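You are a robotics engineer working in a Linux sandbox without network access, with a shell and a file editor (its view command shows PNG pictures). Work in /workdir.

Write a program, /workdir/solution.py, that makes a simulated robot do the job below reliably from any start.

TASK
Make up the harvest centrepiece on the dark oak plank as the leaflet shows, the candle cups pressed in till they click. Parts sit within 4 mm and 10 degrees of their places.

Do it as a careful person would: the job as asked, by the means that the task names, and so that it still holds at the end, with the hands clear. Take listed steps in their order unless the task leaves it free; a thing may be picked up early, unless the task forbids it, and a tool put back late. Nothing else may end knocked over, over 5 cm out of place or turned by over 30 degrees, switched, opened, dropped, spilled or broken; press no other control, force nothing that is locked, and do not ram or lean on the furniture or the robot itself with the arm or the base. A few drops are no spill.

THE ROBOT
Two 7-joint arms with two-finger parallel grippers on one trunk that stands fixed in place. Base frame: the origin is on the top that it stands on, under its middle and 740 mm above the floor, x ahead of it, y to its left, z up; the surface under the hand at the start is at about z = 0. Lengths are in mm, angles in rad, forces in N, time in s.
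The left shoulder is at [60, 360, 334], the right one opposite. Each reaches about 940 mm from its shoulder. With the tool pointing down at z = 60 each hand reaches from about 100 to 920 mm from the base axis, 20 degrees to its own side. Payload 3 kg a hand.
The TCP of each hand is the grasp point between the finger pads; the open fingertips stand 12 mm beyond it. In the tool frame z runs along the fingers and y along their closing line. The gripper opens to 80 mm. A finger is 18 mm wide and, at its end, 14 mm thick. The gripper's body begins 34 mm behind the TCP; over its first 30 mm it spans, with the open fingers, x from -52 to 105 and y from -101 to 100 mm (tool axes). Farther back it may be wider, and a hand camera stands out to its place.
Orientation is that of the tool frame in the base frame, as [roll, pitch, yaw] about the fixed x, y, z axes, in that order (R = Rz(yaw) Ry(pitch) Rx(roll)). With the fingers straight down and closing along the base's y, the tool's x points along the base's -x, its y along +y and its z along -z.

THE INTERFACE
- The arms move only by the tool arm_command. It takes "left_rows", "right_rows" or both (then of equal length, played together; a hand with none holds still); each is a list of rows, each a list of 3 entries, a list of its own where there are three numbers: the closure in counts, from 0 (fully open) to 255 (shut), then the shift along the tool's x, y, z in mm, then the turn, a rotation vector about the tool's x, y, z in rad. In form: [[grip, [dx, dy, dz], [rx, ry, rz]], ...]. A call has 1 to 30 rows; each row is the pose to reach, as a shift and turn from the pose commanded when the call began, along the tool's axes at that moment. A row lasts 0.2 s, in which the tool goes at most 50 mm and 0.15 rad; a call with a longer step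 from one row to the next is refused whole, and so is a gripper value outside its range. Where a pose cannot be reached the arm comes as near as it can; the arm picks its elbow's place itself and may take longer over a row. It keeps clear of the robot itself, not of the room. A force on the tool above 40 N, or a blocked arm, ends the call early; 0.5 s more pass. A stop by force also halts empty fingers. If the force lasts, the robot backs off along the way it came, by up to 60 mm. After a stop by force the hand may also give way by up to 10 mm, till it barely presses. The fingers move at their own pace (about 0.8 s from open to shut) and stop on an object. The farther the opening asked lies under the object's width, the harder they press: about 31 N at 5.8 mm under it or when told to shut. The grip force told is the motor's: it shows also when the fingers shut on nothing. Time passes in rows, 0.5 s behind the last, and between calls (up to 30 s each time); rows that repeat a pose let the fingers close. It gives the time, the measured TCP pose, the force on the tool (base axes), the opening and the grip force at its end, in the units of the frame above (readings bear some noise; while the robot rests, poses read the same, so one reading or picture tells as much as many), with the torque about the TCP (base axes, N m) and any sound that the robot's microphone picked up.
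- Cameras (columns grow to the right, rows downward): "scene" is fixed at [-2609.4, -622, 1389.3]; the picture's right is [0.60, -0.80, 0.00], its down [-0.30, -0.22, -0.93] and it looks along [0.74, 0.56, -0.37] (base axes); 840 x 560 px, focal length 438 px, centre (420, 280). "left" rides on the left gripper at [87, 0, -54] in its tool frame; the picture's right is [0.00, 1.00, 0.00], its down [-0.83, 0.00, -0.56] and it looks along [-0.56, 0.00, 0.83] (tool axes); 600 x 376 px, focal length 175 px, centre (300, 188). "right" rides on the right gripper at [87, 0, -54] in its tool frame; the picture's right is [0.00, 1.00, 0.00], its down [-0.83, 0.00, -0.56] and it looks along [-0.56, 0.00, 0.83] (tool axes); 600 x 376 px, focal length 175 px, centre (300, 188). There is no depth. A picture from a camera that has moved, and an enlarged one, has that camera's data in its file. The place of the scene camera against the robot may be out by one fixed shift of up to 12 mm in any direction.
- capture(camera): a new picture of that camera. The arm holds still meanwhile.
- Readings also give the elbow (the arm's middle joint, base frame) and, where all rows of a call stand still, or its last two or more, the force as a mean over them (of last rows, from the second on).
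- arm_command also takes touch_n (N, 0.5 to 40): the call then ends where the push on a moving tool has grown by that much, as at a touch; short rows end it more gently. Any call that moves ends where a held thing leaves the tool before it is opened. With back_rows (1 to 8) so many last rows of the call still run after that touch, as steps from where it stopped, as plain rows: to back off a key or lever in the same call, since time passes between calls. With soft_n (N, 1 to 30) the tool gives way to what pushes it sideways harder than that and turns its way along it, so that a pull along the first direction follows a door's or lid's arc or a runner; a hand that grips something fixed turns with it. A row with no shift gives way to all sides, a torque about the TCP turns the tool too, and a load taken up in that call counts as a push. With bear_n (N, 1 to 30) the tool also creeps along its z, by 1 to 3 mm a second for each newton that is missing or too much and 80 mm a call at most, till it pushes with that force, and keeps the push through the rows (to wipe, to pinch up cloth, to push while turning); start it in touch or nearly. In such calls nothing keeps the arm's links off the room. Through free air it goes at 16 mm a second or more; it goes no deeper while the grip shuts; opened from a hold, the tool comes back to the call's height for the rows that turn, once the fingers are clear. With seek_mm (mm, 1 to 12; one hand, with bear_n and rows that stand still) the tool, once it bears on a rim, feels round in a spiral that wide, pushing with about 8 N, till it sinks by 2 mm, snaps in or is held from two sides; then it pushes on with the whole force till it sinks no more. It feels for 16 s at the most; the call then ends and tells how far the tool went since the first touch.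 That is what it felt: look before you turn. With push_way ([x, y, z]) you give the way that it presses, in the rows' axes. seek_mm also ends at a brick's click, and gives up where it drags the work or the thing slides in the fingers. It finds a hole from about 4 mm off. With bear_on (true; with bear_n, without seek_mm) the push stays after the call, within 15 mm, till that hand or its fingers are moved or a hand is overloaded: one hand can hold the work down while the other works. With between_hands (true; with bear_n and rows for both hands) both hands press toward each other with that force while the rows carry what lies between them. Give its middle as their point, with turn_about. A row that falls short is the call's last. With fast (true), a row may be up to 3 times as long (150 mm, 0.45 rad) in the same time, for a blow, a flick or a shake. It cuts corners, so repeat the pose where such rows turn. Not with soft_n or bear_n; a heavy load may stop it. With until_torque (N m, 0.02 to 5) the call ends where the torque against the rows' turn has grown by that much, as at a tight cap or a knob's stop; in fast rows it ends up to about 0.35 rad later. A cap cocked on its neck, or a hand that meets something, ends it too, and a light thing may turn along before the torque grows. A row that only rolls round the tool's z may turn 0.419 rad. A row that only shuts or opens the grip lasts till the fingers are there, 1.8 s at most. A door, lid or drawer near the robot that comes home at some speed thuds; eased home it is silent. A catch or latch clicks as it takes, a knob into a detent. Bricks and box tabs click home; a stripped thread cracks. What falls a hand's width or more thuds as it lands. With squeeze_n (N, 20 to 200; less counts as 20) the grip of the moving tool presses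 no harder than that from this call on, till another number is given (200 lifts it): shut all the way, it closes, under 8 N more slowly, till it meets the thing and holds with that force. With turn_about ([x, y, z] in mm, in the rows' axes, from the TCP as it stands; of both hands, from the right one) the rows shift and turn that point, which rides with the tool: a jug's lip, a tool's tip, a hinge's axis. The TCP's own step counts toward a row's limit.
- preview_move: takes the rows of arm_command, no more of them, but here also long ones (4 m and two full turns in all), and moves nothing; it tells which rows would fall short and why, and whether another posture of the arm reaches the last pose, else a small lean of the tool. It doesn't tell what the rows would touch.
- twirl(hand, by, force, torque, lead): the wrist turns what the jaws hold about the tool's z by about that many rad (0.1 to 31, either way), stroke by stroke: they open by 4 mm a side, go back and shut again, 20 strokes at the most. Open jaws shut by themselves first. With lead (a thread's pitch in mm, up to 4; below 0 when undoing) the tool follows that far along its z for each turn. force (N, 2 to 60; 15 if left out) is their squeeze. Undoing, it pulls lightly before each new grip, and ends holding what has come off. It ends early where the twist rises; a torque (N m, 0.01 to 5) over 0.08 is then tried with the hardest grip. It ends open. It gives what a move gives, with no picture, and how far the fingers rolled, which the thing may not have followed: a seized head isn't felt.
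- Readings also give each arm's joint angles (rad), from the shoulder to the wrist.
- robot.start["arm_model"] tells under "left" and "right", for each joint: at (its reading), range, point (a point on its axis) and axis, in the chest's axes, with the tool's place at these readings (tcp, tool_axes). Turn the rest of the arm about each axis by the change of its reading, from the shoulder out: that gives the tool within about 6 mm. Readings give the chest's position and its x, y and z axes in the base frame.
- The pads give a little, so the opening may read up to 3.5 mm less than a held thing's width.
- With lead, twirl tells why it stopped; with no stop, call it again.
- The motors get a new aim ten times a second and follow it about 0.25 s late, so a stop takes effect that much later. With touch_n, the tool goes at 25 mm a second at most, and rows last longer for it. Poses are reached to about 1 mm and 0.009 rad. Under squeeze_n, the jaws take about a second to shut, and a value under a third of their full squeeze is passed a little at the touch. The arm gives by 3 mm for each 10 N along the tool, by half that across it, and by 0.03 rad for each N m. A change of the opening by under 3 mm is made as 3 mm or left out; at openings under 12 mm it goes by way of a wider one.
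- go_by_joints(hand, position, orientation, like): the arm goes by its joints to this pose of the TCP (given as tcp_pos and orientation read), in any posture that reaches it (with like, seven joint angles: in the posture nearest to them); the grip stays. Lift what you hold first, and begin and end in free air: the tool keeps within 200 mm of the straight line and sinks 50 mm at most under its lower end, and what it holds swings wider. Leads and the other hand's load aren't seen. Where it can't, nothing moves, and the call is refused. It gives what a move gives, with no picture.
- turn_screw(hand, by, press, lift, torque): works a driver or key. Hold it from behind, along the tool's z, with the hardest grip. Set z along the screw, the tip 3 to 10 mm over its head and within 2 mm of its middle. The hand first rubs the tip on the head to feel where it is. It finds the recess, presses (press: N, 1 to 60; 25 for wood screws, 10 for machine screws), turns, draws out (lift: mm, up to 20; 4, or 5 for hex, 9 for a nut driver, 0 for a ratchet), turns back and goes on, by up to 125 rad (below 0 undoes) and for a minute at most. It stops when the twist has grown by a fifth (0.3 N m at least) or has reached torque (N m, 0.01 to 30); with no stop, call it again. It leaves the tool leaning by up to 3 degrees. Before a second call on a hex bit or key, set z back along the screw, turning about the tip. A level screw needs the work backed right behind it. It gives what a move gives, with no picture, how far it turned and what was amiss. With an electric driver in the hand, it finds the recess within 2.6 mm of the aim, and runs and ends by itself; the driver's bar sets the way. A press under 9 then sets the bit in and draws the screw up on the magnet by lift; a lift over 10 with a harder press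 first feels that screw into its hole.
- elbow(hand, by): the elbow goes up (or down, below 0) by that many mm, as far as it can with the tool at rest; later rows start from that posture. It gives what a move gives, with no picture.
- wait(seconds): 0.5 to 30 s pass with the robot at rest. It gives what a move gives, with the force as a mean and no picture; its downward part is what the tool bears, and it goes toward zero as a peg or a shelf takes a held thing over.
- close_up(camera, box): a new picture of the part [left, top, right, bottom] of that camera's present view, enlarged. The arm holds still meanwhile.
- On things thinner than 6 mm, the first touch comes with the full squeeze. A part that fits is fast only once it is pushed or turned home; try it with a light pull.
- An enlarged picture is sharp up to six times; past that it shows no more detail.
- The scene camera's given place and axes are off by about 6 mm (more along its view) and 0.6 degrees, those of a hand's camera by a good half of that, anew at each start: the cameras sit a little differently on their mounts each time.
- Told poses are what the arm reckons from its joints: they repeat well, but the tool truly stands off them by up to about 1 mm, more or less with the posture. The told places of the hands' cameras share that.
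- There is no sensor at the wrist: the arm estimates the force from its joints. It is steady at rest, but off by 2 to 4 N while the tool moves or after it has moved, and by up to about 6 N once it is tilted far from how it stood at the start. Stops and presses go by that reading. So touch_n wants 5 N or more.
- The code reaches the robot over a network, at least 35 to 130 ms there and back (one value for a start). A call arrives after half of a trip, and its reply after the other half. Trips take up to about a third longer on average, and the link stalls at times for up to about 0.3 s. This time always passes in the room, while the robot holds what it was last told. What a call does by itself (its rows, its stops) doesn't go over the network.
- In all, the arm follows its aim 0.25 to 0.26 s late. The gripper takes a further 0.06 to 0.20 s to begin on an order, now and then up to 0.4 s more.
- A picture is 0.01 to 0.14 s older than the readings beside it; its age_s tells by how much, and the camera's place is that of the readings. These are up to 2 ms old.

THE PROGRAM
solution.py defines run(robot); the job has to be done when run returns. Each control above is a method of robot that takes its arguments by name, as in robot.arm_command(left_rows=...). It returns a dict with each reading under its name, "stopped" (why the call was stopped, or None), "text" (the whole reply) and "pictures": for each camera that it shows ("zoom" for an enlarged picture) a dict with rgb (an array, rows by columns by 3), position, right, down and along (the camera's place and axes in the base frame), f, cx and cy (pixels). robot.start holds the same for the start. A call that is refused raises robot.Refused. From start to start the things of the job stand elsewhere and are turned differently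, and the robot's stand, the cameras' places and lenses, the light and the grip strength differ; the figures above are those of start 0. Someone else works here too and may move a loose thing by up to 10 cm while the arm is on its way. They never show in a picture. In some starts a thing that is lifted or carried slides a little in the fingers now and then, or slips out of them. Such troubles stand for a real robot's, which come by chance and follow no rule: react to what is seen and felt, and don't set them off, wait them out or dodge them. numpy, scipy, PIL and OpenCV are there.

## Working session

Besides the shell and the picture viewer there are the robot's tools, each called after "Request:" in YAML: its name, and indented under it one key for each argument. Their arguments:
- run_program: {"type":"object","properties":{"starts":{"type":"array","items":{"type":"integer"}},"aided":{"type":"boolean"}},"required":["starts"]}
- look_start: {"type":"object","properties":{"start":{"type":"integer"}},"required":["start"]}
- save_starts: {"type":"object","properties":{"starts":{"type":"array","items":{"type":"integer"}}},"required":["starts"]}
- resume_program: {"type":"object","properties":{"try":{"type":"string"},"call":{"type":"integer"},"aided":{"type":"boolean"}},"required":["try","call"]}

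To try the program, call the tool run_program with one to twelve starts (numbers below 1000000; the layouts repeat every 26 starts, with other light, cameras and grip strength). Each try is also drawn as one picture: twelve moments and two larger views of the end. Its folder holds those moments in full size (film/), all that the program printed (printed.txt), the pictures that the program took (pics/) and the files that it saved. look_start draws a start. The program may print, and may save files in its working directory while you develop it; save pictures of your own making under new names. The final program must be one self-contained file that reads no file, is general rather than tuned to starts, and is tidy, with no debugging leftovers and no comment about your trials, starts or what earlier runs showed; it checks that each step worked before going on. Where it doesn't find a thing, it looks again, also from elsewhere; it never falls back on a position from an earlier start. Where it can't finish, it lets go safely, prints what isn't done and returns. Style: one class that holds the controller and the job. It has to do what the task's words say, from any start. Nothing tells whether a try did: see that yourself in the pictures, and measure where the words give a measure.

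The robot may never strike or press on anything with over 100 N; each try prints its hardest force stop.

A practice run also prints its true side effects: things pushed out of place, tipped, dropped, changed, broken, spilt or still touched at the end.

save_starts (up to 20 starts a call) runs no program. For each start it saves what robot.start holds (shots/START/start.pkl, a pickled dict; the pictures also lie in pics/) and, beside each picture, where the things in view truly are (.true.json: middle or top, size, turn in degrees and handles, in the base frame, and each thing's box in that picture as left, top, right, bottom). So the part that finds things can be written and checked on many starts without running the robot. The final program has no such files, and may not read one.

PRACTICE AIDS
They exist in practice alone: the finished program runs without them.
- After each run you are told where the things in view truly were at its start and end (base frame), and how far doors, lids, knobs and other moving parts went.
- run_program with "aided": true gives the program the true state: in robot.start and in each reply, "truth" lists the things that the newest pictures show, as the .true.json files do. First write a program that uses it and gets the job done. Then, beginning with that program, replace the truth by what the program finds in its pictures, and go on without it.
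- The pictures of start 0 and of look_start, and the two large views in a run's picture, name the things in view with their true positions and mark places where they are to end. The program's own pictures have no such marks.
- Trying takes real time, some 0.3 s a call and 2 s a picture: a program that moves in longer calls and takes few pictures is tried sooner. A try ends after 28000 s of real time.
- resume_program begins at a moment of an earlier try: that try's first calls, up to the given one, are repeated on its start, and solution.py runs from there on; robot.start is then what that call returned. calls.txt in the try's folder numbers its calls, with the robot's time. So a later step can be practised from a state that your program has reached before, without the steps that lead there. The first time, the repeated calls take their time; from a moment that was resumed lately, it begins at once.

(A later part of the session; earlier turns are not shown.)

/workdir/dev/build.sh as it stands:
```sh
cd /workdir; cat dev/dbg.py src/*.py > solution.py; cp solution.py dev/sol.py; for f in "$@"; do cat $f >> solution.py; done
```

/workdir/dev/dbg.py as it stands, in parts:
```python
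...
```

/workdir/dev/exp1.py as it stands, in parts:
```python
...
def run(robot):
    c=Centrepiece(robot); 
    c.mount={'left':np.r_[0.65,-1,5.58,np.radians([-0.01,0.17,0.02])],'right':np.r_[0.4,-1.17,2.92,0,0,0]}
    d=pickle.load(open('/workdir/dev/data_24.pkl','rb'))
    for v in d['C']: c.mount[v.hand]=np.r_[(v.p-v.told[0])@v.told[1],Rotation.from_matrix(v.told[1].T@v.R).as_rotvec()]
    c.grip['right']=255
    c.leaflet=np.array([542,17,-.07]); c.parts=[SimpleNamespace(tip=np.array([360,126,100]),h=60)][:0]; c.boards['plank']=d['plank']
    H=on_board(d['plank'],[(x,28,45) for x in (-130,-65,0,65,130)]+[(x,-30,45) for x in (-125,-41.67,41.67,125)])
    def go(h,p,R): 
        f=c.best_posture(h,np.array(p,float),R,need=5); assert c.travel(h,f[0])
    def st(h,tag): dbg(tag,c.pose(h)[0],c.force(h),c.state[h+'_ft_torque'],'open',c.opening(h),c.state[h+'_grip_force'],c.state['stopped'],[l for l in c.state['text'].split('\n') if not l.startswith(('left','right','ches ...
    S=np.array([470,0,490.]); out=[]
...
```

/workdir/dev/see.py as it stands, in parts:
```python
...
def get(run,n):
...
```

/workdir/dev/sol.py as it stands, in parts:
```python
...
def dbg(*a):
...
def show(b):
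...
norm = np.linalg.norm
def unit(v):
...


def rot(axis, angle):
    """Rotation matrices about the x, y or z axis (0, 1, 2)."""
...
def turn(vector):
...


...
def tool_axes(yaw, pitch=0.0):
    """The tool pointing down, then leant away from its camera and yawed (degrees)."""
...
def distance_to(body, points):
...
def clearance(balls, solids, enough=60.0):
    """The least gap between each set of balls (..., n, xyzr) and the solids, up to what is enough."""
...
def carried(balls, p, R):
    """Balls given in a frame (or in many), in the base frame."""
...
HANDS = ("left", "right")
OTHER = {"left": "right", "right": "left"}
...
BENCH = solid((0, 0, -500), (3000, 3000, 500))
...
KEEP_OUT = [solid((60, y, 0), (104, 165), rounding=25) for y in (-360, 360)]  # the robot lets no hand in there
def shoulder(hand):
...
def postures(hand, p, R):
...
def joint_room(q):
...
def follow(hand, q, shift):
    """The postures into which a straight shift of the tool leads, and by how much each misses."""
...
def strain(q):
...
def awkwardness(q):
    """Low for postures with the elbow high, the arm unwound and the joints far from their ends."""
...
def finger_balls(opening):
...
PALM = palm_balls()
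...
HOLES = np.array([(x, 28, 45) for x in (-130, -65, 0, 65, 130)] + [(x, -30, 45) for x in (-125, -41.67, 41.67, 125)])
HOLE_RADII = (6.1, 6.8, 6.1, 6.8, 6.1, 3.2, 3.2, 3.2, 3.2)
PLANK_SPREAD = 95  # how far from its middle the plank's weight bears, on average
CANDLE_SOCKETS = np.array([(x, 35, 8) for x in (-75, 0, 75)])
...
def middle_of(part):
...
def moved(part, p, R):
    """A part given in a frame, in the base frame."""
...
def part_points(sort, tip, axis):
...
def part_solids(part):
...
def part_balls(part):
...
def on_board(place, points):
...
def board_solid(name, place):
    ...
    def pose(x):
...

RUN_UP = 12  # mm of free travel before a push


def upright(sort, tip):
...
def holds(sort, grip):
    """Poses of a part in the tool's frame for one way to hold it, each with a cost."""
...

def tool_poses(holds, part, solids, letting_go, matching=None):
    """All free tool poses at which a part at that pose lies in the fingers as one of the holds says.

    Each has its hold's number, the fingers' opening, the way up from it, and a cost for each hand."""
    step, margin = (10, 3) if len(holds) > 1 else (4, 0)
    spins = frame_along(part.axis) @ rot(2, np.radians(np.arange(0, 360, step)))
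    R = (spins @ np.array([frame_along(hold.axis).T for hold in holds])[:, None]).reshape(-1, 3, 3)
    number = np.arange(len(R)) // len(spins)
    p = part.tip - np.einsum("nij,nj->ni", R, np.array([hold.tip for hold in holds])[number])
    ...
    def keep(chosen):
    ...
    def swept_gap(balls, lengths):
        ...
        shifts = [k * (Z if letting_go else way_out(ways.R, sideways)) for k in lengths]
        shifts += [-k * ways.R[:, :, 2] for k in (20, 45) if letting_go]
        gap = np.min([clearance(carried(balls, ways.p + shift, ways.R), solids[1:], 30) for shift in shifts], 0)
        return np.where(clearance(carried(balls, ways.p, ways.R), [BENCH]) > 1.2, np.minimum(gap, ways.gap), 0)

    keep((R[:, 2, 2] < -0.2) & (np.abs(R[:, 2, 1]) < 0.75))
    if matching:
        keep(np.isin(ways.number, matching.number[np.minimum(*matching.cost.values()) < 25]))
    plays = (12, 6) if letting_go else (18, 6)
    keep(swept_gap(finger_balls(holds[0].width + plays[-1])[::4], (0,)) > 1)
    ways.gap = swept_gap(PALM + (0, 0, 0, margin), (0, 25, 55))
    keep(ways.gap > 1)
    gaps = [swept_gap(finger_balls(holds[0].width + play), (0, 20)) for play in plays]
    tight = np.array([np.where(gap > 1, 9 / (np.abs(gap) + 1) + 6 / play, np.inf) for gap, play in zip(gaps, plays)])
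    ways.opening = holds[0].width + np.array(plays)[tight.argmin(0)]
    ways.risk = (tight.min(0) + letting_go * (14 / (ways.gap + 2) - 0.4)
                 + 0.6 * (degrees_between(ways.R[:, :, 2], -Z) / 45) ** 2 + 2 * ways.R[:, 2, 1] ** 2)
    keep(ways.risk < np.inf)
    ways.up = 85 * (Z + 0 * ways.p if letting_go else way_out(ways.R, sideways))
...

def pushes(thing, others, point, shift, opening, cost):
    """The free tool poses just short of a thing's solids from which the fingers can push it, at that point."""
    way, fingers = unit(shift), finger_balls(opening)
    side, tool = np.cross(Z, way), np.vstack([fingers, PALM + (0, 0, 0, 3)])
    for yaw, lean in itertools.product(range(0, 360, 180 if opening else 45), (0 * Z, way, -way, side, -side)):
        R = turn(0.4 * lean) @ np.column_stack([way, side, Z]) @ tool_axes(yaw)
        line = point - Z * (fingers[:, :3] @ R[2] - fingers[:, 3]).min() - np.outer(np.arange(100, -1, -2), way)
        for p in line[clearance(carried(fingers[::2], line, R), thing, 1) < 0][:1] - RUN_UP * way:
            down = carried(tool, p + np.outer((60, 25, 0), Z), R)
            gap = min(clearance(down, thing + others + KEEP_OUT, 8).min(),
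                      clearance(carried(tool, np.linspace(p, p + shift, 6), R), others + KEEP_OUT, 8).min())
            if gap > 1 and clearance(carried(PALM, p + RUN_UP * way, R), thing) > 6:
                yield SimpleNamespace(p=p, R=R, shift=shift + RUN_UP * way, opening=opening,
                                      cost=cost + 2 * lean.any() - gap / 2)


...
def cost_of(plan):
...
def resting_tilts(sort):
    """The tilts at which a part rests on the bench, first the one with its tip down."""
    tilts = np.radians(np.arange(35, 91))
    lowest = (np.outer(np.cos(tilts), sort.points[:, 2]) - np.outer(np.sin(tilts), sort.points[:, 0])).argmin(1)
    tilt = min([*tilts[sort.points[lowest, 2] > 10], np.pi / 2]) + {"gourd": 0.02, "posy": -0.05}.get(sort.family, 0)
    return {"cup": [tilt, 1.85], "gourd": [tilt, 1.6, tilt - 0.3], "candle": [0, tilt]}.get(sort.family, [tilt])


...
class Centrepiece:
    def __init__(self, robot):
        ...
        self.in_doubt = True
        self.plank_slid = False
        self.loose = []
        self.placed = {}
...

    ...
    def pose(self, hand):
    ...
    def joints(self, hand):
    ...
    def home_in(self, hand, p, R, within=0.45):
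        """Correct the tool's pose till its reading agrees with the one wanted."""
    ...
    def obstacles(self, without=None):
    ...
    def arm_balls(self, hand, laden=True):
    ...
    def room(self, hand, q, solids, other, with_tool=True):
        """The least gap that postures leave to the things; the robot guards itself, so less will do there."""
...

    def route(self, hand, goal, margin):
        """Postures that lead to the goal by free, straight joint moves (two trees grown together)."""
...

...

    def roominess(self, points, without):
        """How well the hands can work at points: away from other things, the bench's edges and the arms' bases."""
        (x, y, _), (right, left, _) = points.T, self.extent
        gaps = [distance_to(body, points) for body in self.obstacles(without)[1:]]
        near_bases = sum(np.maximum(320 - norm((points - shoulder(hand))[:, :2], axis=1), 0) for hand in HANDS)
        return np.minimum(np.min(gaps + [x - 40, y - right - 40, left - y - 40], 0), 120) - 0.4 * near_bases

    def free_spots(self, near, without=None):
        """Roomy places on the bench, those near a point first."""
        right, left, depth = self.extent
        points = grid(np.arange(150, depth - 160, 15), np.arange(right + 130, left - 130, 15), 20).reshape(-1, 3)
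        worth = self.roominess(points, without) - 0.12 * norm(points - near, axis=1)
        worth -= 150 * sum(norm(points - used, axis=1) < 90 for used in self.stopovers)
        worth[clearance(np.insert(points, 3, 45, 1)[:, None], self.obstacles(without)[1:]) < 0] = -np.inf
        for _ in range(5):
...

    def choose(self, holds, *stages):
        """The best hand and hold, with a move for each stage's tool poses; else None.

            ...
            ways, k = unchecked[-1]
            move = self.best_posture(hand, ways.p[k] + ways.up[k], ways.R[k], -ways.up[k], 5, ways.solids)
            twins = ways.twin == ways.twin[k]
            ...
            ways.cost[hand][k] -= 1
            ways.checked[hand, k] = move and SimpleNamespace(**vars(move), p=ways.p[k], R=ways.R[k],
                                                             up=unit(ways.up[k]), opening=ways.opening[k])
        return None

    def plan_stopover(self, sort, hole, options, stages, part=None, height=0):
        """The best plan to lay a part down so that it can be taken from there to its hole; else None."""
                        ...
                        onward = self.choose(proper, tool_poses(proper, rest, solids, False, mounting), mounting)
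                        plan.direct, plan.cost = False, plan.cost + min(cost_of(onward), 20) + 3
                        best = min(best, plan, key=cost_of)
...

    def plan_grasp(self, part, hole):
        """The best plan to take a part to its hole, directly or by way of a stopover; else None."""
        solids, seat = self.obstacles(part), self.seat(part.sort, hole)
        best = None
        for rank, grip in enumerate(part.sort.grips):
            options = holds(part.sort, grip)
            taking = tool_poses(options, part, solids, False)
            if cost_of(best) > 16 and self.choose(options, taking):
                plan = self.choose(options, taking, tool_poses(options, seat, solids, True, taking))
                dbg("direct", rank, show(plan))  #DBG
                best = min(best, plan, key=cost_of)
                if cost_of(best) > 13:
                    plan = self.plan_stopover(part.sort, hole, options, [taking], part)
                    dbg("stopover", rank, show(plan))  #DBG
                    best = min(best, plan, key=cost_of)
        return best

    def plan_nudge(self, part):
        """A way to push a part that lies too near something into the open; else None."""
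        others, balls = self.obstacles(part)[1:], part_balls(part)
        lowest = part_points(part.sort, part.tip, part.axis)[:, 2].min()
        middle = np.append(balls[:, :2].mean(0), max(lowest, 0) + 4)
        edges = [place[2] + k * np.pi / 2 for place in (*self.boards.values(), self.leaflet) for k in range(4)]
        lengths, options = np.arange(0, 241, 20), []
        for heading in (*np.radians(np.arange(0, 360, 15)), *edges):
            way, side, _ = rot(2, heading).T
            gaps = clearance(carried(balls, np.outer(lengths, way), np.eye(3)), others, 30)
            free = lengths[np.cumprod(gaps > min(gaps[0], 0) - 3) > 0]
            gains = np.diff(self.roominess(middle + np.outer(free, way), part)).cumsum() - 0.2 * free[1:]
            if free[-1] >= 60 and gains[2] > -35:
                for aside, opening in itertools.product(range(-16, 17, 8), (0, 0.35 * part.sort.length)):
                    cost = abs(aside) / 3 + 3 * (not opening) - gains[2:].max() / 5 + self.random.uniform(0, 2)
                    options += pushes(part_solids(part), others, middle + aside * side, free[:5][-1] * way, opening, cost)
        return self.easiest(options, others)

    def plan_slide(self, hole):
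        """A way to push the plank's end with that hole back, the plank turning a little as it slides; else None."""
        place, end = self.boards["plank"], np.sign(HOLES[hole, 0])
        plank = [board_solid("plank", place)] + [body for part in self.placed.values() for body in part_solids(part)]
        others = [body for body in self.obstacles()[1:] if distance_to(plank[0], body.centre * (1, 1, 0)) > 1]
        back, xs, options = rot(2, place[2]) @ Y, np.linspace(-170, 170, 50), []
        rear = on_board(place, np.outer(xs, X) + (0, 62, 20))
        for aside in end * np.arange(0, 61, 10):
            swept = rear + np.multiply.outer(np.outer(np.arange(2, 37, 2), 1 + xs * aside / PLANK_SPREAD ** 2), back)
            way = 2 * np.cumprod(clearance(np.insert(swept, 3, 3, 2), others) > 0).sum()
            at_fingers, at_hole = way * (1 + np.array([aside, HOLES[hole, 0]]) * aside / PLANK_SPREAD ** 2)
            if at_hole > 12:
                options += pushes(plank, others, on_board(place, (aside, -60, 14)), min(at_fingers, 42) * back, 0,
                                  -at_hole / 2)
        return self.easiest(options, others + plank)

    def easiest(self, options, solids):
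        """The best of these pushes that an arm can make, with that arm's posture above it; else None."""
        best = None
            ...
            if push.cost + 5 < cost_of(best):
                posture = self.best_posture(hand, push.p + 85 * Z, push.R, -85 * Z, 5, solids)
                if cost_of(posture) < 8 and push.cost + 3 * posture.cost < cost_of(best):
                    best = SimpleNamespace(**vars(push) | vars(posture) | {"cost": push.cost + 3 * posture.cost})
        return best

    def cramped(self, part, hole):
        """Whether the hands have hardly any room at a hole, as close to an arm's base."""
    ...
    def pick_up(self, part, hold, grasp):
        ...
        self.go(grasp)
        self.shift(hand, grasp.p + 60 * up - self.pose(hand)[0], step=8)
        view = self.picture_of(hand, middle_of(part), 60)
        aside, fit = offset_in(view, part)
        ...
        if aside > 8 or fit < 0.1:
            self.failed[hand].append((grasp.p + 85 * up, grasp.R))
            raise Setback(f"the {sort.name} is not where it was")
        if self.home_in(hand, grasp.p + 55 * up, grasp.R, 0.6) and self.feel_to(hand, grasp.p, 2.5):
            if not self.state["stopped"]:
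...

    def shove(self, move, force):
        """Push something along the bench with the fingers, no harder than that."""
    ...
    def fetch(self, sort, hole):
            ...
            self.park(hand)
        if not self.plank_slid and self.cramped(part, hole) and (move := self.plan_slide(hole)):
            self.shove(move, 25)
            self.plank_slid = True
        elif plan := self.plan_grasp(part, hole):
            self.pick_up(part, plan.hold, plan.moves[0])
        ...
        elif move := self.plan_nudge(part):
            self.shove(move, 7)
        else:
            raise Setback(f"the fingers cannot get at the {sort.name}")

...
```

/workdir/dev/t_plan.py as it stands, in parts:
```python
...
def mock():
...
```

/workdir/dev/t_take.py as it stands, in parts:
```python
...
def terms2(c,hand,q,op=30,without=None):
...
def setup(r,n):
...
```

```bash
cd /workdir && cat > /tmp/e1.py <<'EOF'
import sys; sys.path.insert(0,'/workdir/dev'); from ed import *
fn('''
    def best_posture(self, hand, p, R, onward=(), need=25.0, solids=None):
        """An easy posture for a tool pose in free air, from which these straight moves can go onward; else None."""
        q = postures(hand, p, R)
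        solids, other = solids or self.obstacles(), self.arm_balls(OTHER[hand])
        failures = sum(norm(p - at) < 40 and norm(R - axes) < 0.5 for at, axes in self.failed[hand])
        cost = awkwardness(q) + 0.2 * norm(q - self.joints(hand), axis=1) + 4 * failures
        order = np.argsort(cost)[:60:1 + min(len(q) // 20, 3)]
        order = order[self.room(hand, q[order], solids, other) > need] if len(q) else order
        q, end, cost = q[order], q[order], cost[order]
        for shift in onward:
            if len(q):
                end, miss = follow(hand, end, shift)
                gap = self.room(hand, end, solids, other, with_tool=False)
                cost = cost + (strain(end) + np.maximum(40 - gap, 0) / 25) / len(onward)
                free = (miss < 2) & (joint_room(end).min(-1) > 0.06) & (gap > 5)
                q, end, cost = q[free], end[free], cost[free]
        return SimpleNamespace(hand=hand, q=q[cost.argmin()], cost=cost.min()) if len(q) else None
''')
sub("ways.R[k], -ways.up[k], 5, ways.solids)","ways.R[k], [-ways.up[k]], 5, ways.solids)")
sub("push.R, -85 * Z, 5, solids)","push.R, [-85 * Z, push.shift, 85 * Z], 5, solids)")
sub("def tool_poses(holds, part, solids, letting_go, matching=None):","def tool_poses(holds, part, solids, letting_go, matching=None, wide=False):")
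sub('''    plays = (12, 6) if letting_go else (18, 6)
    keep(swept_gap(finger_balls(holds[0].width + plays[-1])[::4], (0,)) > 1)
''','''    plays = (12, 6) if letting_go else (60, 45, 32) if wide else (18, 6)
    keep(np.max([swept_gap(finger_balls(holds[0].width + play)[::4], (0,)) for play in plays], 0) > 1)
''')
sub('''def pushes(thing''','''def swivelled(part, height, angle, solids):
    """A lying part once closing fingers have turned it about that height of its axis; None if there is no room."""
    pivot = part.tip + height * part.axis
    poses = [moved(part, pivot - R @ pivot, R) for R in rot(2, np.linspace(0, angle, 6))]
    gaps = clearance(np.array([part_balls(pose) for pose in poses]), solids[1:])
    return poses[-1] if gaps.min() > min(gaps[0], 0) - 1 else None


def pushes(thing''')
sub('''RUN_UP = 12  # mm of free travel before a push
''','''RUN_UP = 12  # mm of free travel before a push
SWIVELS = (0, 0.4, -0.4, 0.7, -0.7, 0.95, -0.95)  # closing fingers turn a slender part square to their pads
''')
fn('''
    def plan_grasp(self, part, hole):
        """The best plan to take a part to its hole, directly or by way of a stopover; else None."""
        sort, solids, seat = part.sort, self.obstacles(part), self.seat(part.sort, hole)
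        slender = sort.family in ("posy", "candle") and abs(part.axis[2]) < 0.3
        best = None
        for swivel, grip in itertools.product(SWIVELS if slender else [0], sort.grips):
            if cost_of(best) > 16 and (taken := swivelled(part, np.mean(grip[1]), swivel, solids)):
                options, askew = holds(sort, grip), swivel != 0
                taking = tool_poses(options, taken, solids + askew * part_solids(part), False, wide=askew)
                if self.choose(options, taking):
                    plan = self.choose(options, taking, tool_poses(options, seat, solids, True, taking))
                    dbg("direct", swivel, grip[0], grip[2], show(plan))  #DBG
                    best = min(best, plan, key=cost_of)
                    if cost_of(best) > 13:
                        plan = self.plan_stopover(sort, hole, options, [taking], part)
                        dbg("stopover", show(plan))  #DBG
                        best = min(best, plan, key=cost_of)
        return best
''')
sub('''    return {"cup": [tilt, 1.85], "gourd": [tilt, 1.6, tilt - 0.3], "candle": [0, tilt]}.get(sort.family, [tilt])''',
'''    return {"cup": [tilt, 1.85, np.pi], "gourd": [tilt, 1.6, tilt - 0.3, 2.45], "candle": [0, tilt],
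            "posy": [tilt]}[sort.family]''')
sub("plan.cost + min(cost_of(onward), 20) + 3","plan.cost + min(cost_of(onward), 20) + 3 + 6 * (tilt > 2)")
fn('''
    def plan_nudge(self, part):
        """A way to push a part that lies too near something into the open; else None."""
        others, balls = self.obstacles(part)[1:], part_balls(part)
        lowest = part_points(part.sort, part.tip, part.axis)[:, 2].min()
        middle = np.append(balls[:, :2].mean(0), max(lowest, 0) + 4)
        edges = [place[2] + k * np.pi / 2 for place in (*self.boards.values(), self.leaflet) for k in range(4)]
        lengths, options = np.arange(0, 121, 20), []
        for heading in (*np.radians(np.arange(0, 360, 15)), *edges):
            way, side, _ = rot(2, heading).T
            gaps = clearance(carried(balls, np.outer(lengths, way), np.eye(3)), others, 30)
            free = lengths[np.cumprod(gaps > min(gaps[0], 0) - 3) > 0]
            gains = np.diff(self.roominess(middle + np.outer(free, way), part)).cumsum()
            for length, aside, opening in itertools.product(free[2:5:2], range(-16, 17, 8), (0, 0.35 * part.sort.length)):
                cost = abs(aside) / 3 + 3 * (not opening) - gains[1:].max() / 5 - length / 8 + self.random.uniform(0, 2)
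                options += pushes(part_solids(part), others, middle + aside * side, length * way, opening, cost)
        return self.easiest(options, others)
''')
fn('''
    def plan_slide(self, hole):
        """A way to push the plank's end with that hole back, the plank turning a little as it slides; else None."""
        place, end = self.boards["plank"], np.sign(HOLES[hole, 0])
        plank = [board_solid("plank", place)] + [body for part in self.placed.values() for body in part_solids(part)]
        others = [body for body in self.obstacles()[1:] if distance_to(plank[0], body.centre * (1, 1, 0)) > 1]
        back, xs, options = rot(2, place[2]) @ Y, np.linspace(-170, 170, 50), []
        rear = on_board(place, np.outer(xs, X) + (0, 62, 20))
        ways = np.arange(2, max(PLANK_LEEWAY - norm((place - [*self.slid_from, place][0])[:2]), 3), 2)
        for aside in end * np.arange(0, 61, 10):
            swept = rear + np.multiply.outer(np.outer(ways, 1 + xs * aside / PLANK_SPREAD ** 2), back)
            way = 2 * np.cumprod(clearance(np.insert(swept, 3, 3, 2), others) > 0).sum()
            at_fingers, at_hole = way * (1 + np.array([aside, HOLES[hole, 0]]) * aside / PLANK_SPREAD ** 2)
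            if at_hole > 12:
                options += pushes(plank, others, on_board(place, (aside, -60, 14)), min(at_fingers, 42) * back, 0,
                                  -at_hole / 2)
        return self.easiest(options, others + plank)
''')
sub('''PLANK_SPREAD = 95''','''PLANK_LEEWAY = 37  # how far the plank may be slid to make room at a hole
PLANK_SPREAD = 95''')
sub("        self.plank_slid = False\n","        self.slid_from = []\n")
sub('''        if not self.plank_slid and self.cramped(part, hole) and (move := self.plan_slide(hole)):
            self.shove(move, 25)
            self.plank_slid = True
''','''        if len(self.slid_from) < 3 and self.cramped(part, hole) and (move := self.plan_slide(hole)):
            self.slid_from.append(self.boards["plank"])
            self.shove(move, 32)
''')
EOF
python3 /tmp/e1.py && sh dev/build.sh && cd dev && cat > t_take2.py <<'EOF'
from t_take import *
def nudge(a):
    c,part=setup(*a[:2]); o=str(a); hole=a[2]
    for _ in range(4):
        t=time.time(); g=c.plan_grasp(part,hole); o+='\n  %s %s %s %.0fs'%(middle_of(part),show(g),g and (g.direct,g.moves[0].q,g.moves[0].R[:,1]),time.time()-t)
        t=time.time(); m=c.plan_nudge(part); o+=' nudge %s %.0fs'%(m and (m.hand,round(m.cost,1),m.p.round(),m.shift.round(),m.opening,m.q),time.time()-t)
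        if g or not m: break
        part.tip=part.tip+m.shift-10*unit(m.shift)
    return o
if __name__=='__main__':
    for r in Pool(2).imap(nudge,[('026_42',15,3),('026_42',17,3),('026_27',11,3),('026_27',13,3),('026_27',15,3),('026_37',27,6),('026_37',11,3)]): print(r)
EOF
grep -n examine ../runs/026_start37/log.txt | head -6; python3 t_take2.py
```

```text
18:[ 286] examine candle cup [408.54 242.01  29.06] [ 1.33 -0.49  0.89] tilt 1.31 fit 0.8 2
52:[ 441] examine candle cup [454.73 355.05  28.99] [ 2.   -0.24  0.9 ] tilt 0.87 fit 0.83 4
73:[ 544] examine candle cup [200.47 434.19  28.8 ] [ 1.59 -0.55  0.6 ] tilt 1.39 fit 0.79 6
100:[ 763] examine heather posy [ 493.74 -187.45    9.84] [1.23 1.18 1.19] tilt 81.47 fit 0.6 8
114:[ 879] examine heather posy [  74.27 -201.91   10.52] [-0.24  0.07  1.09] tilt 82.06 fit 0.66 11
129:[1029] examine heather posy [  63.83 -140.33    9.65] [0.4  0.05 1.03] tilt 82.52 fit 0.64 13
('026_42', 15, 3)
  [ 204.35 -305.03    9.23] L13/l5,11/a-88/s0/h1.1/o60/w12 (False, array([ 0.91,  0.81,  0.52,  1.58, -0.37,  0.91, -1.93]), array([-0.32, -0.95, -0.  ])) 3s nudge ('left', np.float64(3.7), array([ 240., -330.,   16.]), array([-37.,  37.,   0.]), 0, array([ 0.64,  1.09,  0.95,  1.44, -0.94,  1.1 , -1.38])) 33s
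('026_42', 17, 3)
  [ 205.4  -346.75    9.27] NONE None 2s nudge None 29s
('026_27', 11, 3)
  [ 225.78 -432.14    8.94] R18/l13,16/a-96/s0/h1.1/o32/w12 (False, array([-1.08,  0.2 ,  1.01,  2.8 ,  2.58, -0.51,  0.11]), array([ 0.34, -0.94, -0.  ])) 3s nudge ('right', np.float64(18.7), array([ 230., -479.,   20.]), array([-45.,  26.,   0.]), 0, array([-1.3 ,  0.21,  0.13,  2.76, -2.51, -0.51, -1.25])) 32s
('026_27', 13, 3)
  [ 227.   -448.41    9.5 ] NONE None 2s nudge ('right', np.float64(14.8), array([ 234., -487.,   20.]), array([-45.,  26.,   0.]), 0, array([-1.36,  0.22,  0.21,  2.73, -2.56, -0.51, -1.19])) 34s
  [ 190.63 -427.41    9.5 ] NONE None 3s nudge None 31s
('026_27', 15, 3)
  [ 198.17 -403.04    9.04] R19/l12,16/a-96/s0/h1.1/o60/w15 (False, array([-0.98,  0.1 ,  0.86,  2.86,  2.8 , -0.44, -0.01]), array([ 0.22, -0.98, -0.  ])) 4s nudge None 35s
('026_37', 27, 6)
  [ 162.77 -249.32   19.78] L32/l13,13/a-152/s0/h0.1/o18/w46 (False, array([ 1.1 ,  0.5 ,  0.28,  2.12, -0.15,  0.34, -0.26]), array([ 0.99, -0.16, -0.  ])) 17s nudge ('left', np.float64(6.0), array([ 118., -232.,   18.]), array([52.,  7.,  0.]), 0, array([ 1.07,  0.49,  0.29,  2.22, -0.96,  0.1 ,  0.8 ])) 24s
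('026_37', 11, 3)
  [  74.27 -201.91   10.52] L7/l26,56/a56/s0/h1.1/o60/w15 (True, array([ 0.92,  0.45,  0.54,  2.25,  0.55,  0.4 , -1.75]), array([ 0.46, -0.89,  0.  ])) 1s nudge ('left', np.float64(-1.7), array([ 122., -235.,   19.]), array([ 0., 92.,  0.]), 0, array([ 0.48,  0.75,  0.9 ,  2.14, -1.41,  0.39,  0.86])) 31s
```

```bash
cd /workdir && cat > /tmp/e2.py <<'EOF'
import sys; sys.path.insert(0,'/workdir/dev'); from ed import *
fn('''
def pushes(thing, others, point, shift, opening, cost):
    """The free tool poses just short of a thing's solids from which the fingers can push it, at that point."""
    way, fingers = unit(shift), finger_balls(opening)
    side, tool = np.cross(Z, way), np.vstack([fingers, PALM + (0, 0, 0, 3)])
    others = [body for body in others + KEEP_OUT if distance_to(body, point) < 280]
    leans = [0 * Z] + [angle * axis for angle in (0.4, -0.4, 0.8, -0.8) for axis in (way, side)]
    for yaw, lean in itertools.product(range(0, 360, 180 if opening else 45), leans):
        R = turn(lean) @ np.column_stack([way, side, Z]) @ tool_axes(yaw)
        line = point - Z * (fingers[:, :3] @ R[2] - fingers[:, 3]).min() - np.outer(np.arange(100, -1, -2), way)
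        for p in line[clearance(carried(fingers[::2], line, R), thing, 1) < 0][:1] - RUN_UP * way:
            down = carried(tool, p + np.outer((60, 25, 0), Z), R)
            gap = min(clearance(down, thing + others, 8).min(), clearance(carried(PALM, p, R), [BENCH]) - 10,
                      clearance(carried(tool, np.linspace(p, p + shift + RUN_UP * way, 6), R), others, 8).min())
            if gap > 1 and clearance(carried(PALM, p + RUN_UP * way, R), thing) > 6 and opening * abs(R[2, 1]) < 9:
                yield SimpleNamespace(p=p, R=R, shift=shift + RUN_UP * way, opening=opening,
                                      cost=cost + 4 * norm(lean) - gap / 2)
''')
EOF
python3 /tmp/e2.py && sh dev/build.sh && cd dev && python3 t_take2.py
```

```text
('026_42', 15, 3)
  [ 204.35 -305.03    9.23] L13/l5,11/a-88/s0/h1.1/o60/w12 (False, array([ 0.91,  0.81,  0.52,  1.58, -0.37,  0.91, -1.93]), array([-0.32, -0.95, -0.  ])) 3s nudge ('left', np.float64(3.7), array([ 165., -193.,   16.]), array([ 13., -50.,   0.]), 0, array([ 1.14,  0.42,  0.23,  2.17, -0.18,  0.56, -1.38])) 44s
('026_42', 17, 3)
  [ 205.4  -346.75    9.27] NONE None 2s nudge None 37s
('026_27', 11, 3)
  [ 225.78 -432.14    8.94] R18/l13,16/a-96/s0/h1.1/o32/w12 (False, array([-1.08,  0.2 ,  1.01,  2.8 ,  2.58, -0.51,  0.11]), array([ 0.34, -0.94, -0.  ])) 3s nudge None 42s
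('026_27', 13, 3)
  [ 227.   -448.41    9.5 ] NONE None 2s nudge ('right', np.float64(14.5), array([ 234., -487.,   20.]), array([-45.,  26.,   0.]), 0, array([-1.36,  0.22,  0.21,  2.73, -2.56, -0.51, -1.19])) 43s
  [ 190.63 -427.41    9.5 ] NONE None 3s nudge ('right', np.float64(9.6), array([ 136., -516.,   18.]), array([26., 45.,  0.]), 0, array([-0.32, -0.08, -0.59,  2.92, -0.34,  1.09, -0.07])) 43s
  [ 211.63 -391.04    9.5 ] NONE None 3s nudge None 32s
('026_27', 15, 3)
  [ 198.17 -403.04    9.04] R19/l12,16/a-96/s0/h1.1/o60/w15 (False, array([-0.98,  0.1 ,  0.86,  2.86,  2.8 , -0.44, -0.01]), array([ 0.22, -0.98, -0.  ])) 4s nudge ('right', np.float64(17.8), array([ 135., -505.,   18.]), array([26., 45.,  0.]), 0, array([ 1.03,  0.96, -1.44,  2.91,  0.74,  1.31, -0.94])) 50s
('026_37', 27, 6)
  [ 162.77 -249.32   19.78] L32/l13,13/a-152/s0/h0.1/o18/w46 (False, array([ 1.1 ,  0.5 ,  0.28,  2.12, -0.15,  0.34, -0.26]), array([ 0.99, -0.16, -0.  ])) 17s nudge ('left', np.float64(5.6), array([ 118., -232.,   18.]), array([52.,  7.,  0.]), 0, array([ 1.07,  0.49,  0.29,  2.22, -0.96,  0.1 ,  0.8 ])) 32s
('026_37', 11, 3)
  [  74.27 -201.91   10.52] L7/l26,56/a56/s0/h1.1/o60/w15 (True, array([ 0.92,  0.45,  0.54,  2.25,  0.55,  0.4 , -1.75]), array([ 0.46, -0.89,  0.  ])) 1s nudge ('left', np.float64(-2.1), array([ 122., -235.,   19.]), array([ 0., 92.,  0.]), 0, array([ 0.48,  0.75,  0.9 ,  2.14, -1.41,  0.39,  0.86])) 41s
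```

```bash
cd /workdir/dev && cat > t_map.py <<'EOF'
from t_take import *
c=mock(); c.extent=(-700,700,780)
for r in (130,150,170,190,210):
  p=np.array([60.+r,-360,15]); print('r',r)
  for yaw in (0,180,45,135):
    o=' yaw %3d:'%yaw
    for lean in (0,10,20,30,45,60,70):
        R=rot(1,np.radians(lean))@tool_axes(yaw); q=postures('right',p,R)
        if not len(q): o+=' l%d:-'%lean; continue
        G=terms2(c,'right',q,0); sc=np.minimum(G.min(0),5)-awkwardness(q); b=sc.argmax(); m=c.best_posture('right',p+85*Z,R,[-85*Z],5); m2=c.best_posture('right',p+45*Z,R,[-45*Z],5)
        o+=' l%d:%.0f%s/%.0f,%.0f,%.0f'%(lean,G[:,b].min(),N[G[:,b].argmin()][:6] if G[:,b].min()<3 else '',awkwardness(q[b]),min(cost_of(m),99),min(cost_of(m2),99))
    print(o)
EOF
python3 t_map.py
```

```text
r 130
 yaw   0: l0:-80keep/5,99,99 l10:-67keep/2,99,99 l20:-52keep/2,99,99 l30:-34keep/4,99,99 l45:-6keep/1,99,99 l60:12/1,1,1 l70:13/0,1,1
 yaw 180: l0:-26keep/5,99,99 l10:-17keep/2,99,99 l20:-6keep/2,99,99 l30:5/4,99,99 l45:12/1,99,99 l60:12/1,2,99 l70:13/0,2,99
 yaw  45: l0:-37keep/5,99,99 l10:-24keep/2,99,99 l20:-15keep/2,99,99 l30:-5keep/4,99,99 l45:8/1,99,99 l60:9/1,99,99 l70:10/0,2,99
 yaw 135: l0:-37keep/5,99,99 l10:-24keep/2,99,99 l20:-15keep/2,99,99 l30:-5keep/4,99,99 l45:8/1,99,99 l60:9/1,99,99 l70:10/0,2,99
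r 150
 yaw   0: l0:-60keep/3,99,99 l10:-47keep/2,99,99 l20:-32keep/2,99,99 l30:-14keep/2,99,99 l45:14/1,2,2 l60:32/0,1,1 l70:24/0,1,1
 yaw 180: l0:-6keep/3,99,99 l10:3/2,99,6 l20:14/2,99,5 l30:-39wr-tru/4,99,99 l45:32/1,2,2 l60:32/0,1,99 l70:24/0,2,99
 yaw  45: l0:-20keep/3,99,99 l10:-7keep/2,99,99 l20:1keep/2,99,6 l30:12/2,99,99 l45:28/1,3,2 l60:29/0,1,1 l70:24/0,1,99
 yaw 135: l0:-20keep/3,99,99 l10:-7keep/2,99,99 l20:1keep/2,99,6 l30:12/2,99,99 l45:28/1,3,3 l60:29/0,1,1 l70:24/0,1,99
r 170
 yaw   0: l0:-40keep/2,99,99 l10:-27keep/1,99,99 l20:-12keep/2,99,99 l30:6/1,99,99 l45:34/1,1,1 l60:50/0,1,1 l70:24/0,1,1
 yaw 180: l0:7/2,99,5 l10:23/1,6,4 l20:34/2,99,6 l30:-21wr-tru/1,99,99 l45:52/1,2,2 l60:50/0,1,99 l70:24/0,1,99
 yaw  45: l0:-3keep/2,99,99 l10:10/1,7,5 l20:19/2,99,6 l30:30/1,99,99 l45:48/1,1,1 l60:49/0,1,1 l70:24/0,1,99
 yaw 135: l0:-3keep/2,99,99 l10:9/1,6,5 l20:19/2,99,6 l30:30/1,99,99 l45:48/1,2,2 l60:49/0,1,1 l70:24/0,1,99
r 190
 yaw   0: l0:-20keep/2,99,99 l10:-7keep/1,99,99 l20:8/2,99,99 l30:26/1,4,3 l45:54/0,2,1 l60:51/0,1,1 l70:24/0,1,1
 yaw 180: l0:18/2,99,4 l10:23/1,5,4 l20:54/3,99,99 l30:55/1,99,99 l45:55/0,3,1 l60:50/0,1,99 l70:24/0,1,99
 yaw  45: l0:15/2,99,4 l10:23/1,5,4 l20:26/2,99,99 l30:48/1,5,3 l45:55/0,2,1 l60:50/0,1,1 l70:24/0,1,99
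 yaw 135: l0:15/2,99,5 l10:26/1,5,4 l20:25/2,99,99 l30:48/1,4,3 l45:55/0,2,1 l60:51/0,1,1 l70:24/0,1,99
r 210
 yaw   0: l0:-0keep/1,99,99 l10:13/2,7,5 l20:28/1,99,4 l30:46/1,2,2 l45:55/0,1,1 l60:51/0,1,1 l70:24/0,1,1
 yaw 180: l0:33/1,99,3 l10:55/2,6,4 l20:55/3,99,99 l30:55/1,2,3 l45:55/0,2,1 l60:50/0,1,99 l70:24/0,2,99
 yaw  45: l0:34/1,99,3 l10:46/2,6,4 l20:38/1,99,4 l30:55/1,2,2 l45:55/0,1,1 l60:51/0,1,1 l70:24/0,1,99
 yaw 135: l0:34/1,99,3 l10:45/2,6,4 l20:38/1,99,4 l30:55/1,2,2 l45:55/0,1,1 l60:51/0,1,1 l70:24/0,1,99
```

```bash
cd /workdir && cat > /tmp/e3.py <<'EOF'
import sys; sys.path.insert(0,'/workdir/dev'); from ed import *
sub('''    def route(self''','''    def posture_above(self, hand, p, R, up, solids, *onward):
        """A posture from which the tool can come straight down to a pose, from less high if need be; else None."""
        for height, cost in ((85, 0), (50, 2)):
            if posture := self.best_posture(hand, p + height * up, R, [-height * up, *onward], 5, solids):
                return SimpleNamespace(hand=hand, q=posture.q, cost=posture.cost + cost, p=p, R=R, up=up, height=height)
        return None

    def route(self''')
sub("move = self.best_posture(hand, ways.p[k] + ways.up[k], ways.R[k], [-ways.up[k]], 5, ways.solids)","move = self.posture_above(hand, ways.p[k], ways.R[k], unit(ways.up[k]), ways.solids)")
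sub('''move and SimpleNamespace(**vars(move), p=ways.p[k], R=ways.R[k],
                                                             up=unit(ways.up[k]), opening=ways.opening[k])''','''move and SimpleNamespace(**vars(move), opening=ways.opening[k])''')
sub("self.best_posture(hand, push.p + 85 * Z, push.R, [-85 * Z, push.shift, 85 * Z], 5, solids)","self.posture_above(hand, push.p, push.R, Z, solids, push.shift, 30 * Z)")
sub("if cost_of(posture) < 8 and push.cost + 3 * posture.cost < cost_of(best):","if cost_of(posture) < 10 and push.cost + 2 * posture.cost < cost_of(best):")
sub('''{"cost": push.cost + 3 * posture.cost}''','''{"cost": push.cost + 2 * posture.cost}''')
sub('''        self.shift(hand, grasp.p + 60 * up - self.pose(hand)[0], step=8)
''','''        above = grasp.p + min(grasp.height, 60) * up
        self.shift(hand, above - self.pose(hand)[0], step=8)
''')
sub("self.failed[hand].append((grasp.p + 85 * up, grasp.R))","self.failed[hand].append((above, grasp.R))",2)
sub("self.home_in(hand, grasp.p + 55 * up, grasp.R, 0.6)","self.home_in(hand, above - 5 * up, grasp.R, 0.6)")
sub('''        near_bases = sum(np.maximum(320 - norm((points - shoulder(hand))[:, :2], axis=1), 0) for hand in HANDS)
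        return np.minimum(np.min(gaps + [x - 40, y - right - 40, left - y - 40], 0), 120) - 0.4 * near_bases
''','''        near_bases = sum(np.maximum(320 - norm((points - shoulder(hand))[:, :2], axis=1), 0) for hand in HANDS)
        return np.minimum(np.min(gaps + [x - 40, y - right - 40, left - y - 40], 0), 120) - near_bases ** 2 / 200
''')
fn('''
    def plan_nudge(self, part):
        """A way to push a part that lies too near something into the open; else None."""
        others, balls = self.obstacles(part)[1:], part_balls(part)
        lowest = part_points(part.sort, part.tip, part.axis)[:, 2].min()
        middle = np.append(balls[:, :2].mean(0), max(lowest, 0) + 4)
        edges = [place[2] + k * np.pi / 2 for place in (*self.boards.values(), self.leaflet) for k in range(4)]
        lengths, openings, options = np.arange(0, 241, 20), (0, 0.35 * part.sort.length), []
        for heading in (*np.radians(np.arange(0, 360, 15)), *edges):
            way, side, _ = rot(2, heading).T
            gaps = clearance(carried(balls, np.outer(lengths, way), np.eye(3)), others, 30)
            room = self.roominess(middle + np.outer(lengths, way), part)
            gains = (room - room[0])[np.cumprod((gaps > min(gaps[0], 0) - 3) & (room > room[0] - 12)) > 0]
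            for k, aside, opening in itertools.product(range(len(gains))[2:5:2], range(-16, 17, 8), openings):
                cost = (abs(aside) / 3 + 3 * (not opening) - (gains[k] + gains.max() + lengths[k]) / 8
                        + self.random.uniform(0, 2))
                options += pushes(part_solids(part), others, middle + aside * side, lengths[k] * way, opening, cost)
        return self.easiest(options, others)
''')
EOF
python3 /tmp/e3.py && sh dev/build.sh && cd dev && python3 t_take2.py
```

```text
('026_42', 15, 3)
  [ 204.35 -305.03    9.23] L13/l5,11/a-88/s0/h1.1/o60/w12 (False, array([ 0.91,  0.81,  0.52,  1.58, -0.37,  0.91, -1.93]), array([-0.32, -0.95, -0.  ])) 4s nudge ('right', np.float64(-0.1), array([ 224., -349.,   20.]), array([-13.,  50.,   0.]), 0, array([-0.79,  0.17,  0.24,  2.85, -2.62, -0.48, -1.31])) 17s
('026_42', 17, 3)
  [ 205.4  -346.75    9.27] NONE None 2s nudge ('right', np.float64(15.4), array([ 236., -385.,   20.]), array([-26.,  45.,   0.]), 0, array([-0.36,  0.36, -0.21,  2.7 , -2.6 , -0.51, -1.62])) 19s
  [ 184.4  -310.38    9.27] NONE None 3s nudge ('left', np.float64(-7.6), array([ 131., -203.,   18.]), array([ 26., -45.,   0.]), 0, array([0.96, 0.48, 0.35, 2.17, 1.16, 0.69, 0.8 ])) 22s
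  [ 205.4  -346.75    9.27] NONE None 2s nudge ('right', np.float64(15.4), array([ 236., -385.,   20.]), array([-26.,  45.,   0.]), 0, array([-0.36,  0.36, -0.21,  2.7 , -2.6 , -0.51, -1.62])) 19s
  [ 184.4  -310.38    9.27] NONE None 3s nudge ('left', np.float64(-6.7), array([ 131., -203.,   18.]), array([ 26., -45.,   0.]), 0, array([0.96, 0.48, 0.35, 2.17, 1.16, 0.69, 0.8 ])) 22s
('026_27', 11, 3)
  [ 225.78 -432.14    8.94] R18/l5,5/a-88/s0/h0.6/o32/w12 (False, array([-0.63,  0.18,  0.5 ,  2.86,  2.6 , -0.24,  0.05]), array([ 0.34, -0.94, -0.  ])) 4s nudge ('right', np.float64(-15.9), array([ 215., -407.,   16.]), array([-24., -89.,   0.]), 0, array([ 0.09,  0.1 , -0.56,  2.92, -2.78, -0.15, -0.57])) 15s
('026_27', 13, 3)
  [ 227.   -448.41    9.5 ] NONE None 2s nudge ('right', np.float64(-15.8), array([ 234., -415.,   17.]), array([-46., -80.,   0.]), 0, array([ 0.15,  0.13, -0.66,  2.88, -2.67, -0.18, -0.44])) 16s
  [ 186.   -519.42    9.5 ] R8/l36,48/a48/s0/h1.1/o6/w15 (True, array([ 0.54,  0.89, -1.64,  2.92,  1.27,  1.55, -2.93]), array([-0.62,  0.77,  0.17])) 0s nudge ('right', np.float64(-10.8), array([ 146., -512.,   17.]), array([ 46., -80.,   0.]), 42.699999999999996, array([-0.61,  0.12, -0.64,  2.9 , -2.7 , -0.17, -0.63])) 22s
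('026_27', 15, 3)
  [ 198.17 -403.04    9.04] R19/l12,16/a-96/s0/h1.1/o60/w15 (False, array([-0.98,  0.1 ,  0.86,  2.86,  2.8 , -0.44, -0.01]), array([ 0.22, -0.98, -0.  ])) 4s nudge ('right', np.float64(6.0), array([ 216., -413.,   16.]), array([-26., -45.,   0.]), 0, array([ 0.06,  0.1 , -0.55,  2.92, -2.79, -0.15, -0.32])) 26s
('026_37', 27, 6)
  [ 162.77 -249.32   19.78] L32/l13,13/a-152/s0/h0.1/o18/w46 (False, array([ 1.1 ,  0.5 ,  0.28,  2.12, -0.15,  0.34, -0.26]), array([ 0.99, -0.16, -0.  ])) 18s nudge ('left', np.float64(-5.6), array([ 118., -232.,   18.]), array([52.,  7.,  0.]), 0, array([ 1.07,  0.49,  0.29,  2.22, -0.96,  0.1 ,  0.8 ])) 13s
('026_37', 11, 3)
  [  74.27 -201.91   10.52] L7/l26,56/a56/s0/h1.1/o60/w15 (True, array([ 0.92,  0.45,  0.54,  2.25,  0.55,  0.4 , -1.75]), array([ 0.46, -0.89,  0.  ])) 1s nudge ('left', np.float64(-21.2), array([ 122., -235.,   19.]), array([ 0., 92.,  0.]), 0, array([ 0.48,  0.75,  0.9 ,  2.14, -1.41,  0.39,  0.86])) 26s
```

```bash
cd /workdir && cat > /tmp/e4.py <<'EOF'
import sys; sys.path.insert(0,'/workdir/dev'); from ed import *
fn('''
    def roominess(self, points, without):
        """How well the hands can work at points: clear of things, edges, the arms' bases and places tried before."""
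        (x, y, _), (right, left, _) = points.T, self.extent
        gaps = [distance_to(body, points) for body in self.obstacles(without)[1:]]
        near_bases = sum(np.maximum(320 - norm((points - shoulder(hand))[:, :2], axis=1), 0) for hand in HANDS)
        tried = sum(np.maximum(120 - norm(points - used, axis=1), 0) for used in self.stopovers)
        room = np.min(gaps + [x - 40, y - right - 40, left - y - 40], 0)
        return np.minimum(room, 120) - near_bases ** 2 / 200 - 2 * tried
''')
sub('''        worth -= 150 * sum(norm(points - used, axis=1) < 90 for used in self.stopovers)
''','')
sub('''            self.shove(move, 7)
''','''            self.stopovers.append(middle_of(part))
            self.shove(move, 8)
''')
EOF
python3 /tmp/e4.py && sh dev/build.sh && cd dev && python3 t_take2.py 2>&1 | head -8 | cut -c1-200; python3 t_mount.py
```

```text
('026_42', 15, 3)
  [ 204.35 -305.03    9.23] L13/l5,11/a-88/s0/h1.1/o60/w12 (False, array([ 0.91,  0.81,  0.52,  1.58, -0.37,  0.91, -1.93]), array([-0.32, -0.95, -0.  ])) 4s nudge ('right', np.float64(-0.1), array([ 
('026_42', 17, 3)
  [ 205.4  -346.75    9.27] NONE None 2s nudge ('right', np.float64(15.4), array([ 236., -385.,   20.]), array([-26.,  45.,   0.]), 0, array([-0.36,  0.36, -0.21,  2.7 , -2.6 , -0.51, -1.62])) 18s
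  [ 184.4  -310.38    9.27] NONE None 3s nudge ('left', np.float64(-7.6), array([ 131., -203.,   18.]), array([ 26., -45.,   0.]), 0, array([0.96, 0.48, 0.35, 2.17, 1.16, 0.69, 0.8 ])) 21s
  [ 205.4  -346.75    9.27] NONE None 2s nudge ('right', np.float64(15.4), array([ 236., -385.,   20.]), array([-26.,  45.,   0.]), 0, array([-0.36,  0.36, -0.21,  2.7 , -2.6 , -0.51, -1.62])) 18s
  [ 184.4  -310.38    9.27] NONE None 3s nudge ('left', np.float64(-6.7), array([ 131., -203.,   18.]), array([ 26., -45.,   0.]), 0, array([0.96, 0.48, 0.35, 2.17, 1.16, 0.69, 0.8 ])) 21s
('026_27', 11, 3)
 0 [ 310.  -100.    -1.6] ora6:L4/l16/a-16/s0/h1.1/o12/w47 str8:L4/l16/a-16/s0/h0.6/o12/w46
 1 [292.  -54.   -2.6] ora6:L4/l24/a-24/s0/h0.6/o12/w47 str8:L3/l8/a-8/s0/h0.1/o12/w46
 2 [296.  224.   -1.6] whi5:R7/l0/a0/s0/h0.1/o12/w46 ora6:R4/l24/a-24/s0/h0.6/o12/w47
 3 [324.  -87.   -1.6] ora6:L3/l16/a-16/s0/h1.1/o12/w47 str8:L3/l16/a-16/s0/h0.6/o12/w46
 4 [309.  193.   -2.3] whi5:L3/l24/a-24/s0/h0.6/o12/w46 ora6:R5/l16/a-16/s0/h0.6/o12/w47 gre7:R4/l24/a-24/s0/h0.1/o12/w44
 5 [291.  160.   -2.6] whi5:L3/l24/a-24/s0/h0.6/o12/w46 ora6:R5/l16/a-16/s0/h1.1/o12/w47 str8:R4/l24/a24/s0/h0.6/o12/w46
 6 [306.  195.   -1.6] whi5:R5/l16/a-16/s0/h0.6/o12/w46 ora6:R4/l24/a-24/s0/h0.6/o12/w47
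 7 [260.  -50.   -1.6] whi5:R4/l16/a-16/s0/h0.6/o12/w46 ora6:R4/l0/a0/s0/h0.6/o12/w47 gre7:L3/l40/a40/s0/h0.1/o12/w44 str8:L4/l16/a-16/s0/h0.6/o12/w46
 8 [386.  -29.   -1.6] hea3:R3/l48/a48/s0/h0.1/o12/w15 whi5:R4/l24/a-24/s0/h0.6/o12/w46 ora6:R3/l16/a-16/s0/h0.6/o12/w47 str8:L4/l8/a-8/s0/h0.1/o12/w46
 9 [329.  157.   -1.6] whi5:R3/l24/a-24/s0/h0.6/o12/w46 ora6:R4/l24/a-24/s0/h0.6/o12/w47
10 [ 248.  -129.     0.3] whi5:L9/l0/a0/s0/h0.0/o12/w46 ora6:L3/l24/a-24/s0/h0.6/o12/w47
11 [266.  161.   -1.4] whi5:NONE ora6:R4/l24/a-24/s0/h0.6/o12/w47
12 [182.  165.    0.1] hea1:L3/l48/a48/s0/h0.1/o12/w15 whi5:R8/l16/a-16/s0/h0.1/o12/w46 ora6:R4/l24/a-24/s0/h0.6/o12/w47
13 [306.   97.   -1.6] whi5:R3/l24/a-24/s0/h0.6/o12/w46 ora6:R4/l24/a-24/s0/h0.6/o12/w47
14 [345.  101.   -1.4] hea1:L3/l48/a48/s0/h0.1/o12/w15 ora6:R4/l24/a-24/s0/h0.6/o12/w47 str8:R3/l24/a-24/s0/h0.6/o12/w46
15 [314.  170.   -1.6] whi5:R3/l24/a-24/s0/h0.6/o12/w46 ora6:R4/l24/a-24/s0/h0.6/o12/w47
16 [239.   98.    1.4] ora6:L3/l24/a-24/s0/h0.6/o12/w47
17 [310.  100.   -1.6] whi5:R3/l24/a-24/s0/h0.6/o12/w46 ora6:R4/l24/a-24/s0/h0.6/o12/w47
18 [321.  130.   -1.5] whi5:R3/l24/a-24/s0/h0.6/o12/w46 ora6:R3/l24/a-24/s0/h0.6/o12/w47
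19 [259.  180.    1.6] ora6:R3/l24/a-24/s0/h0.6/o12/w47
20 [250.  205.    0.1] whi5:R3/l16/a-16/s0/h0.6/o12/w46 ora6:R3/l24/a-24/s0/h0.6/o12/w47
21 [258.  -21.    1.5]
22 [246.  105.    2.9] whi5:L3/l24/a-24/s0/h0.6/o12/w46 ora6:R3/l24/a-24/s0/h0.6/o12/w47 str8:R4/l16/a-16/s0/h0.6/o12/w46
23 [ 269.  -200.     1.8] ora6:R3/l32/a-32/s0/h1.1/o12/w47
24 [332.  126.   -1.6] whi5:R3/l24/a-24/s0/h0.6/o12/w46 ora6:R4/l24/a-24/s0/h0.6/o12/w47
25 [286. -39.  -3.] ora6:L3/l24/a-24/s0/h0.6/o12/w47 str8:L6/l0/a0/s0/h0.1/o12/w46
```

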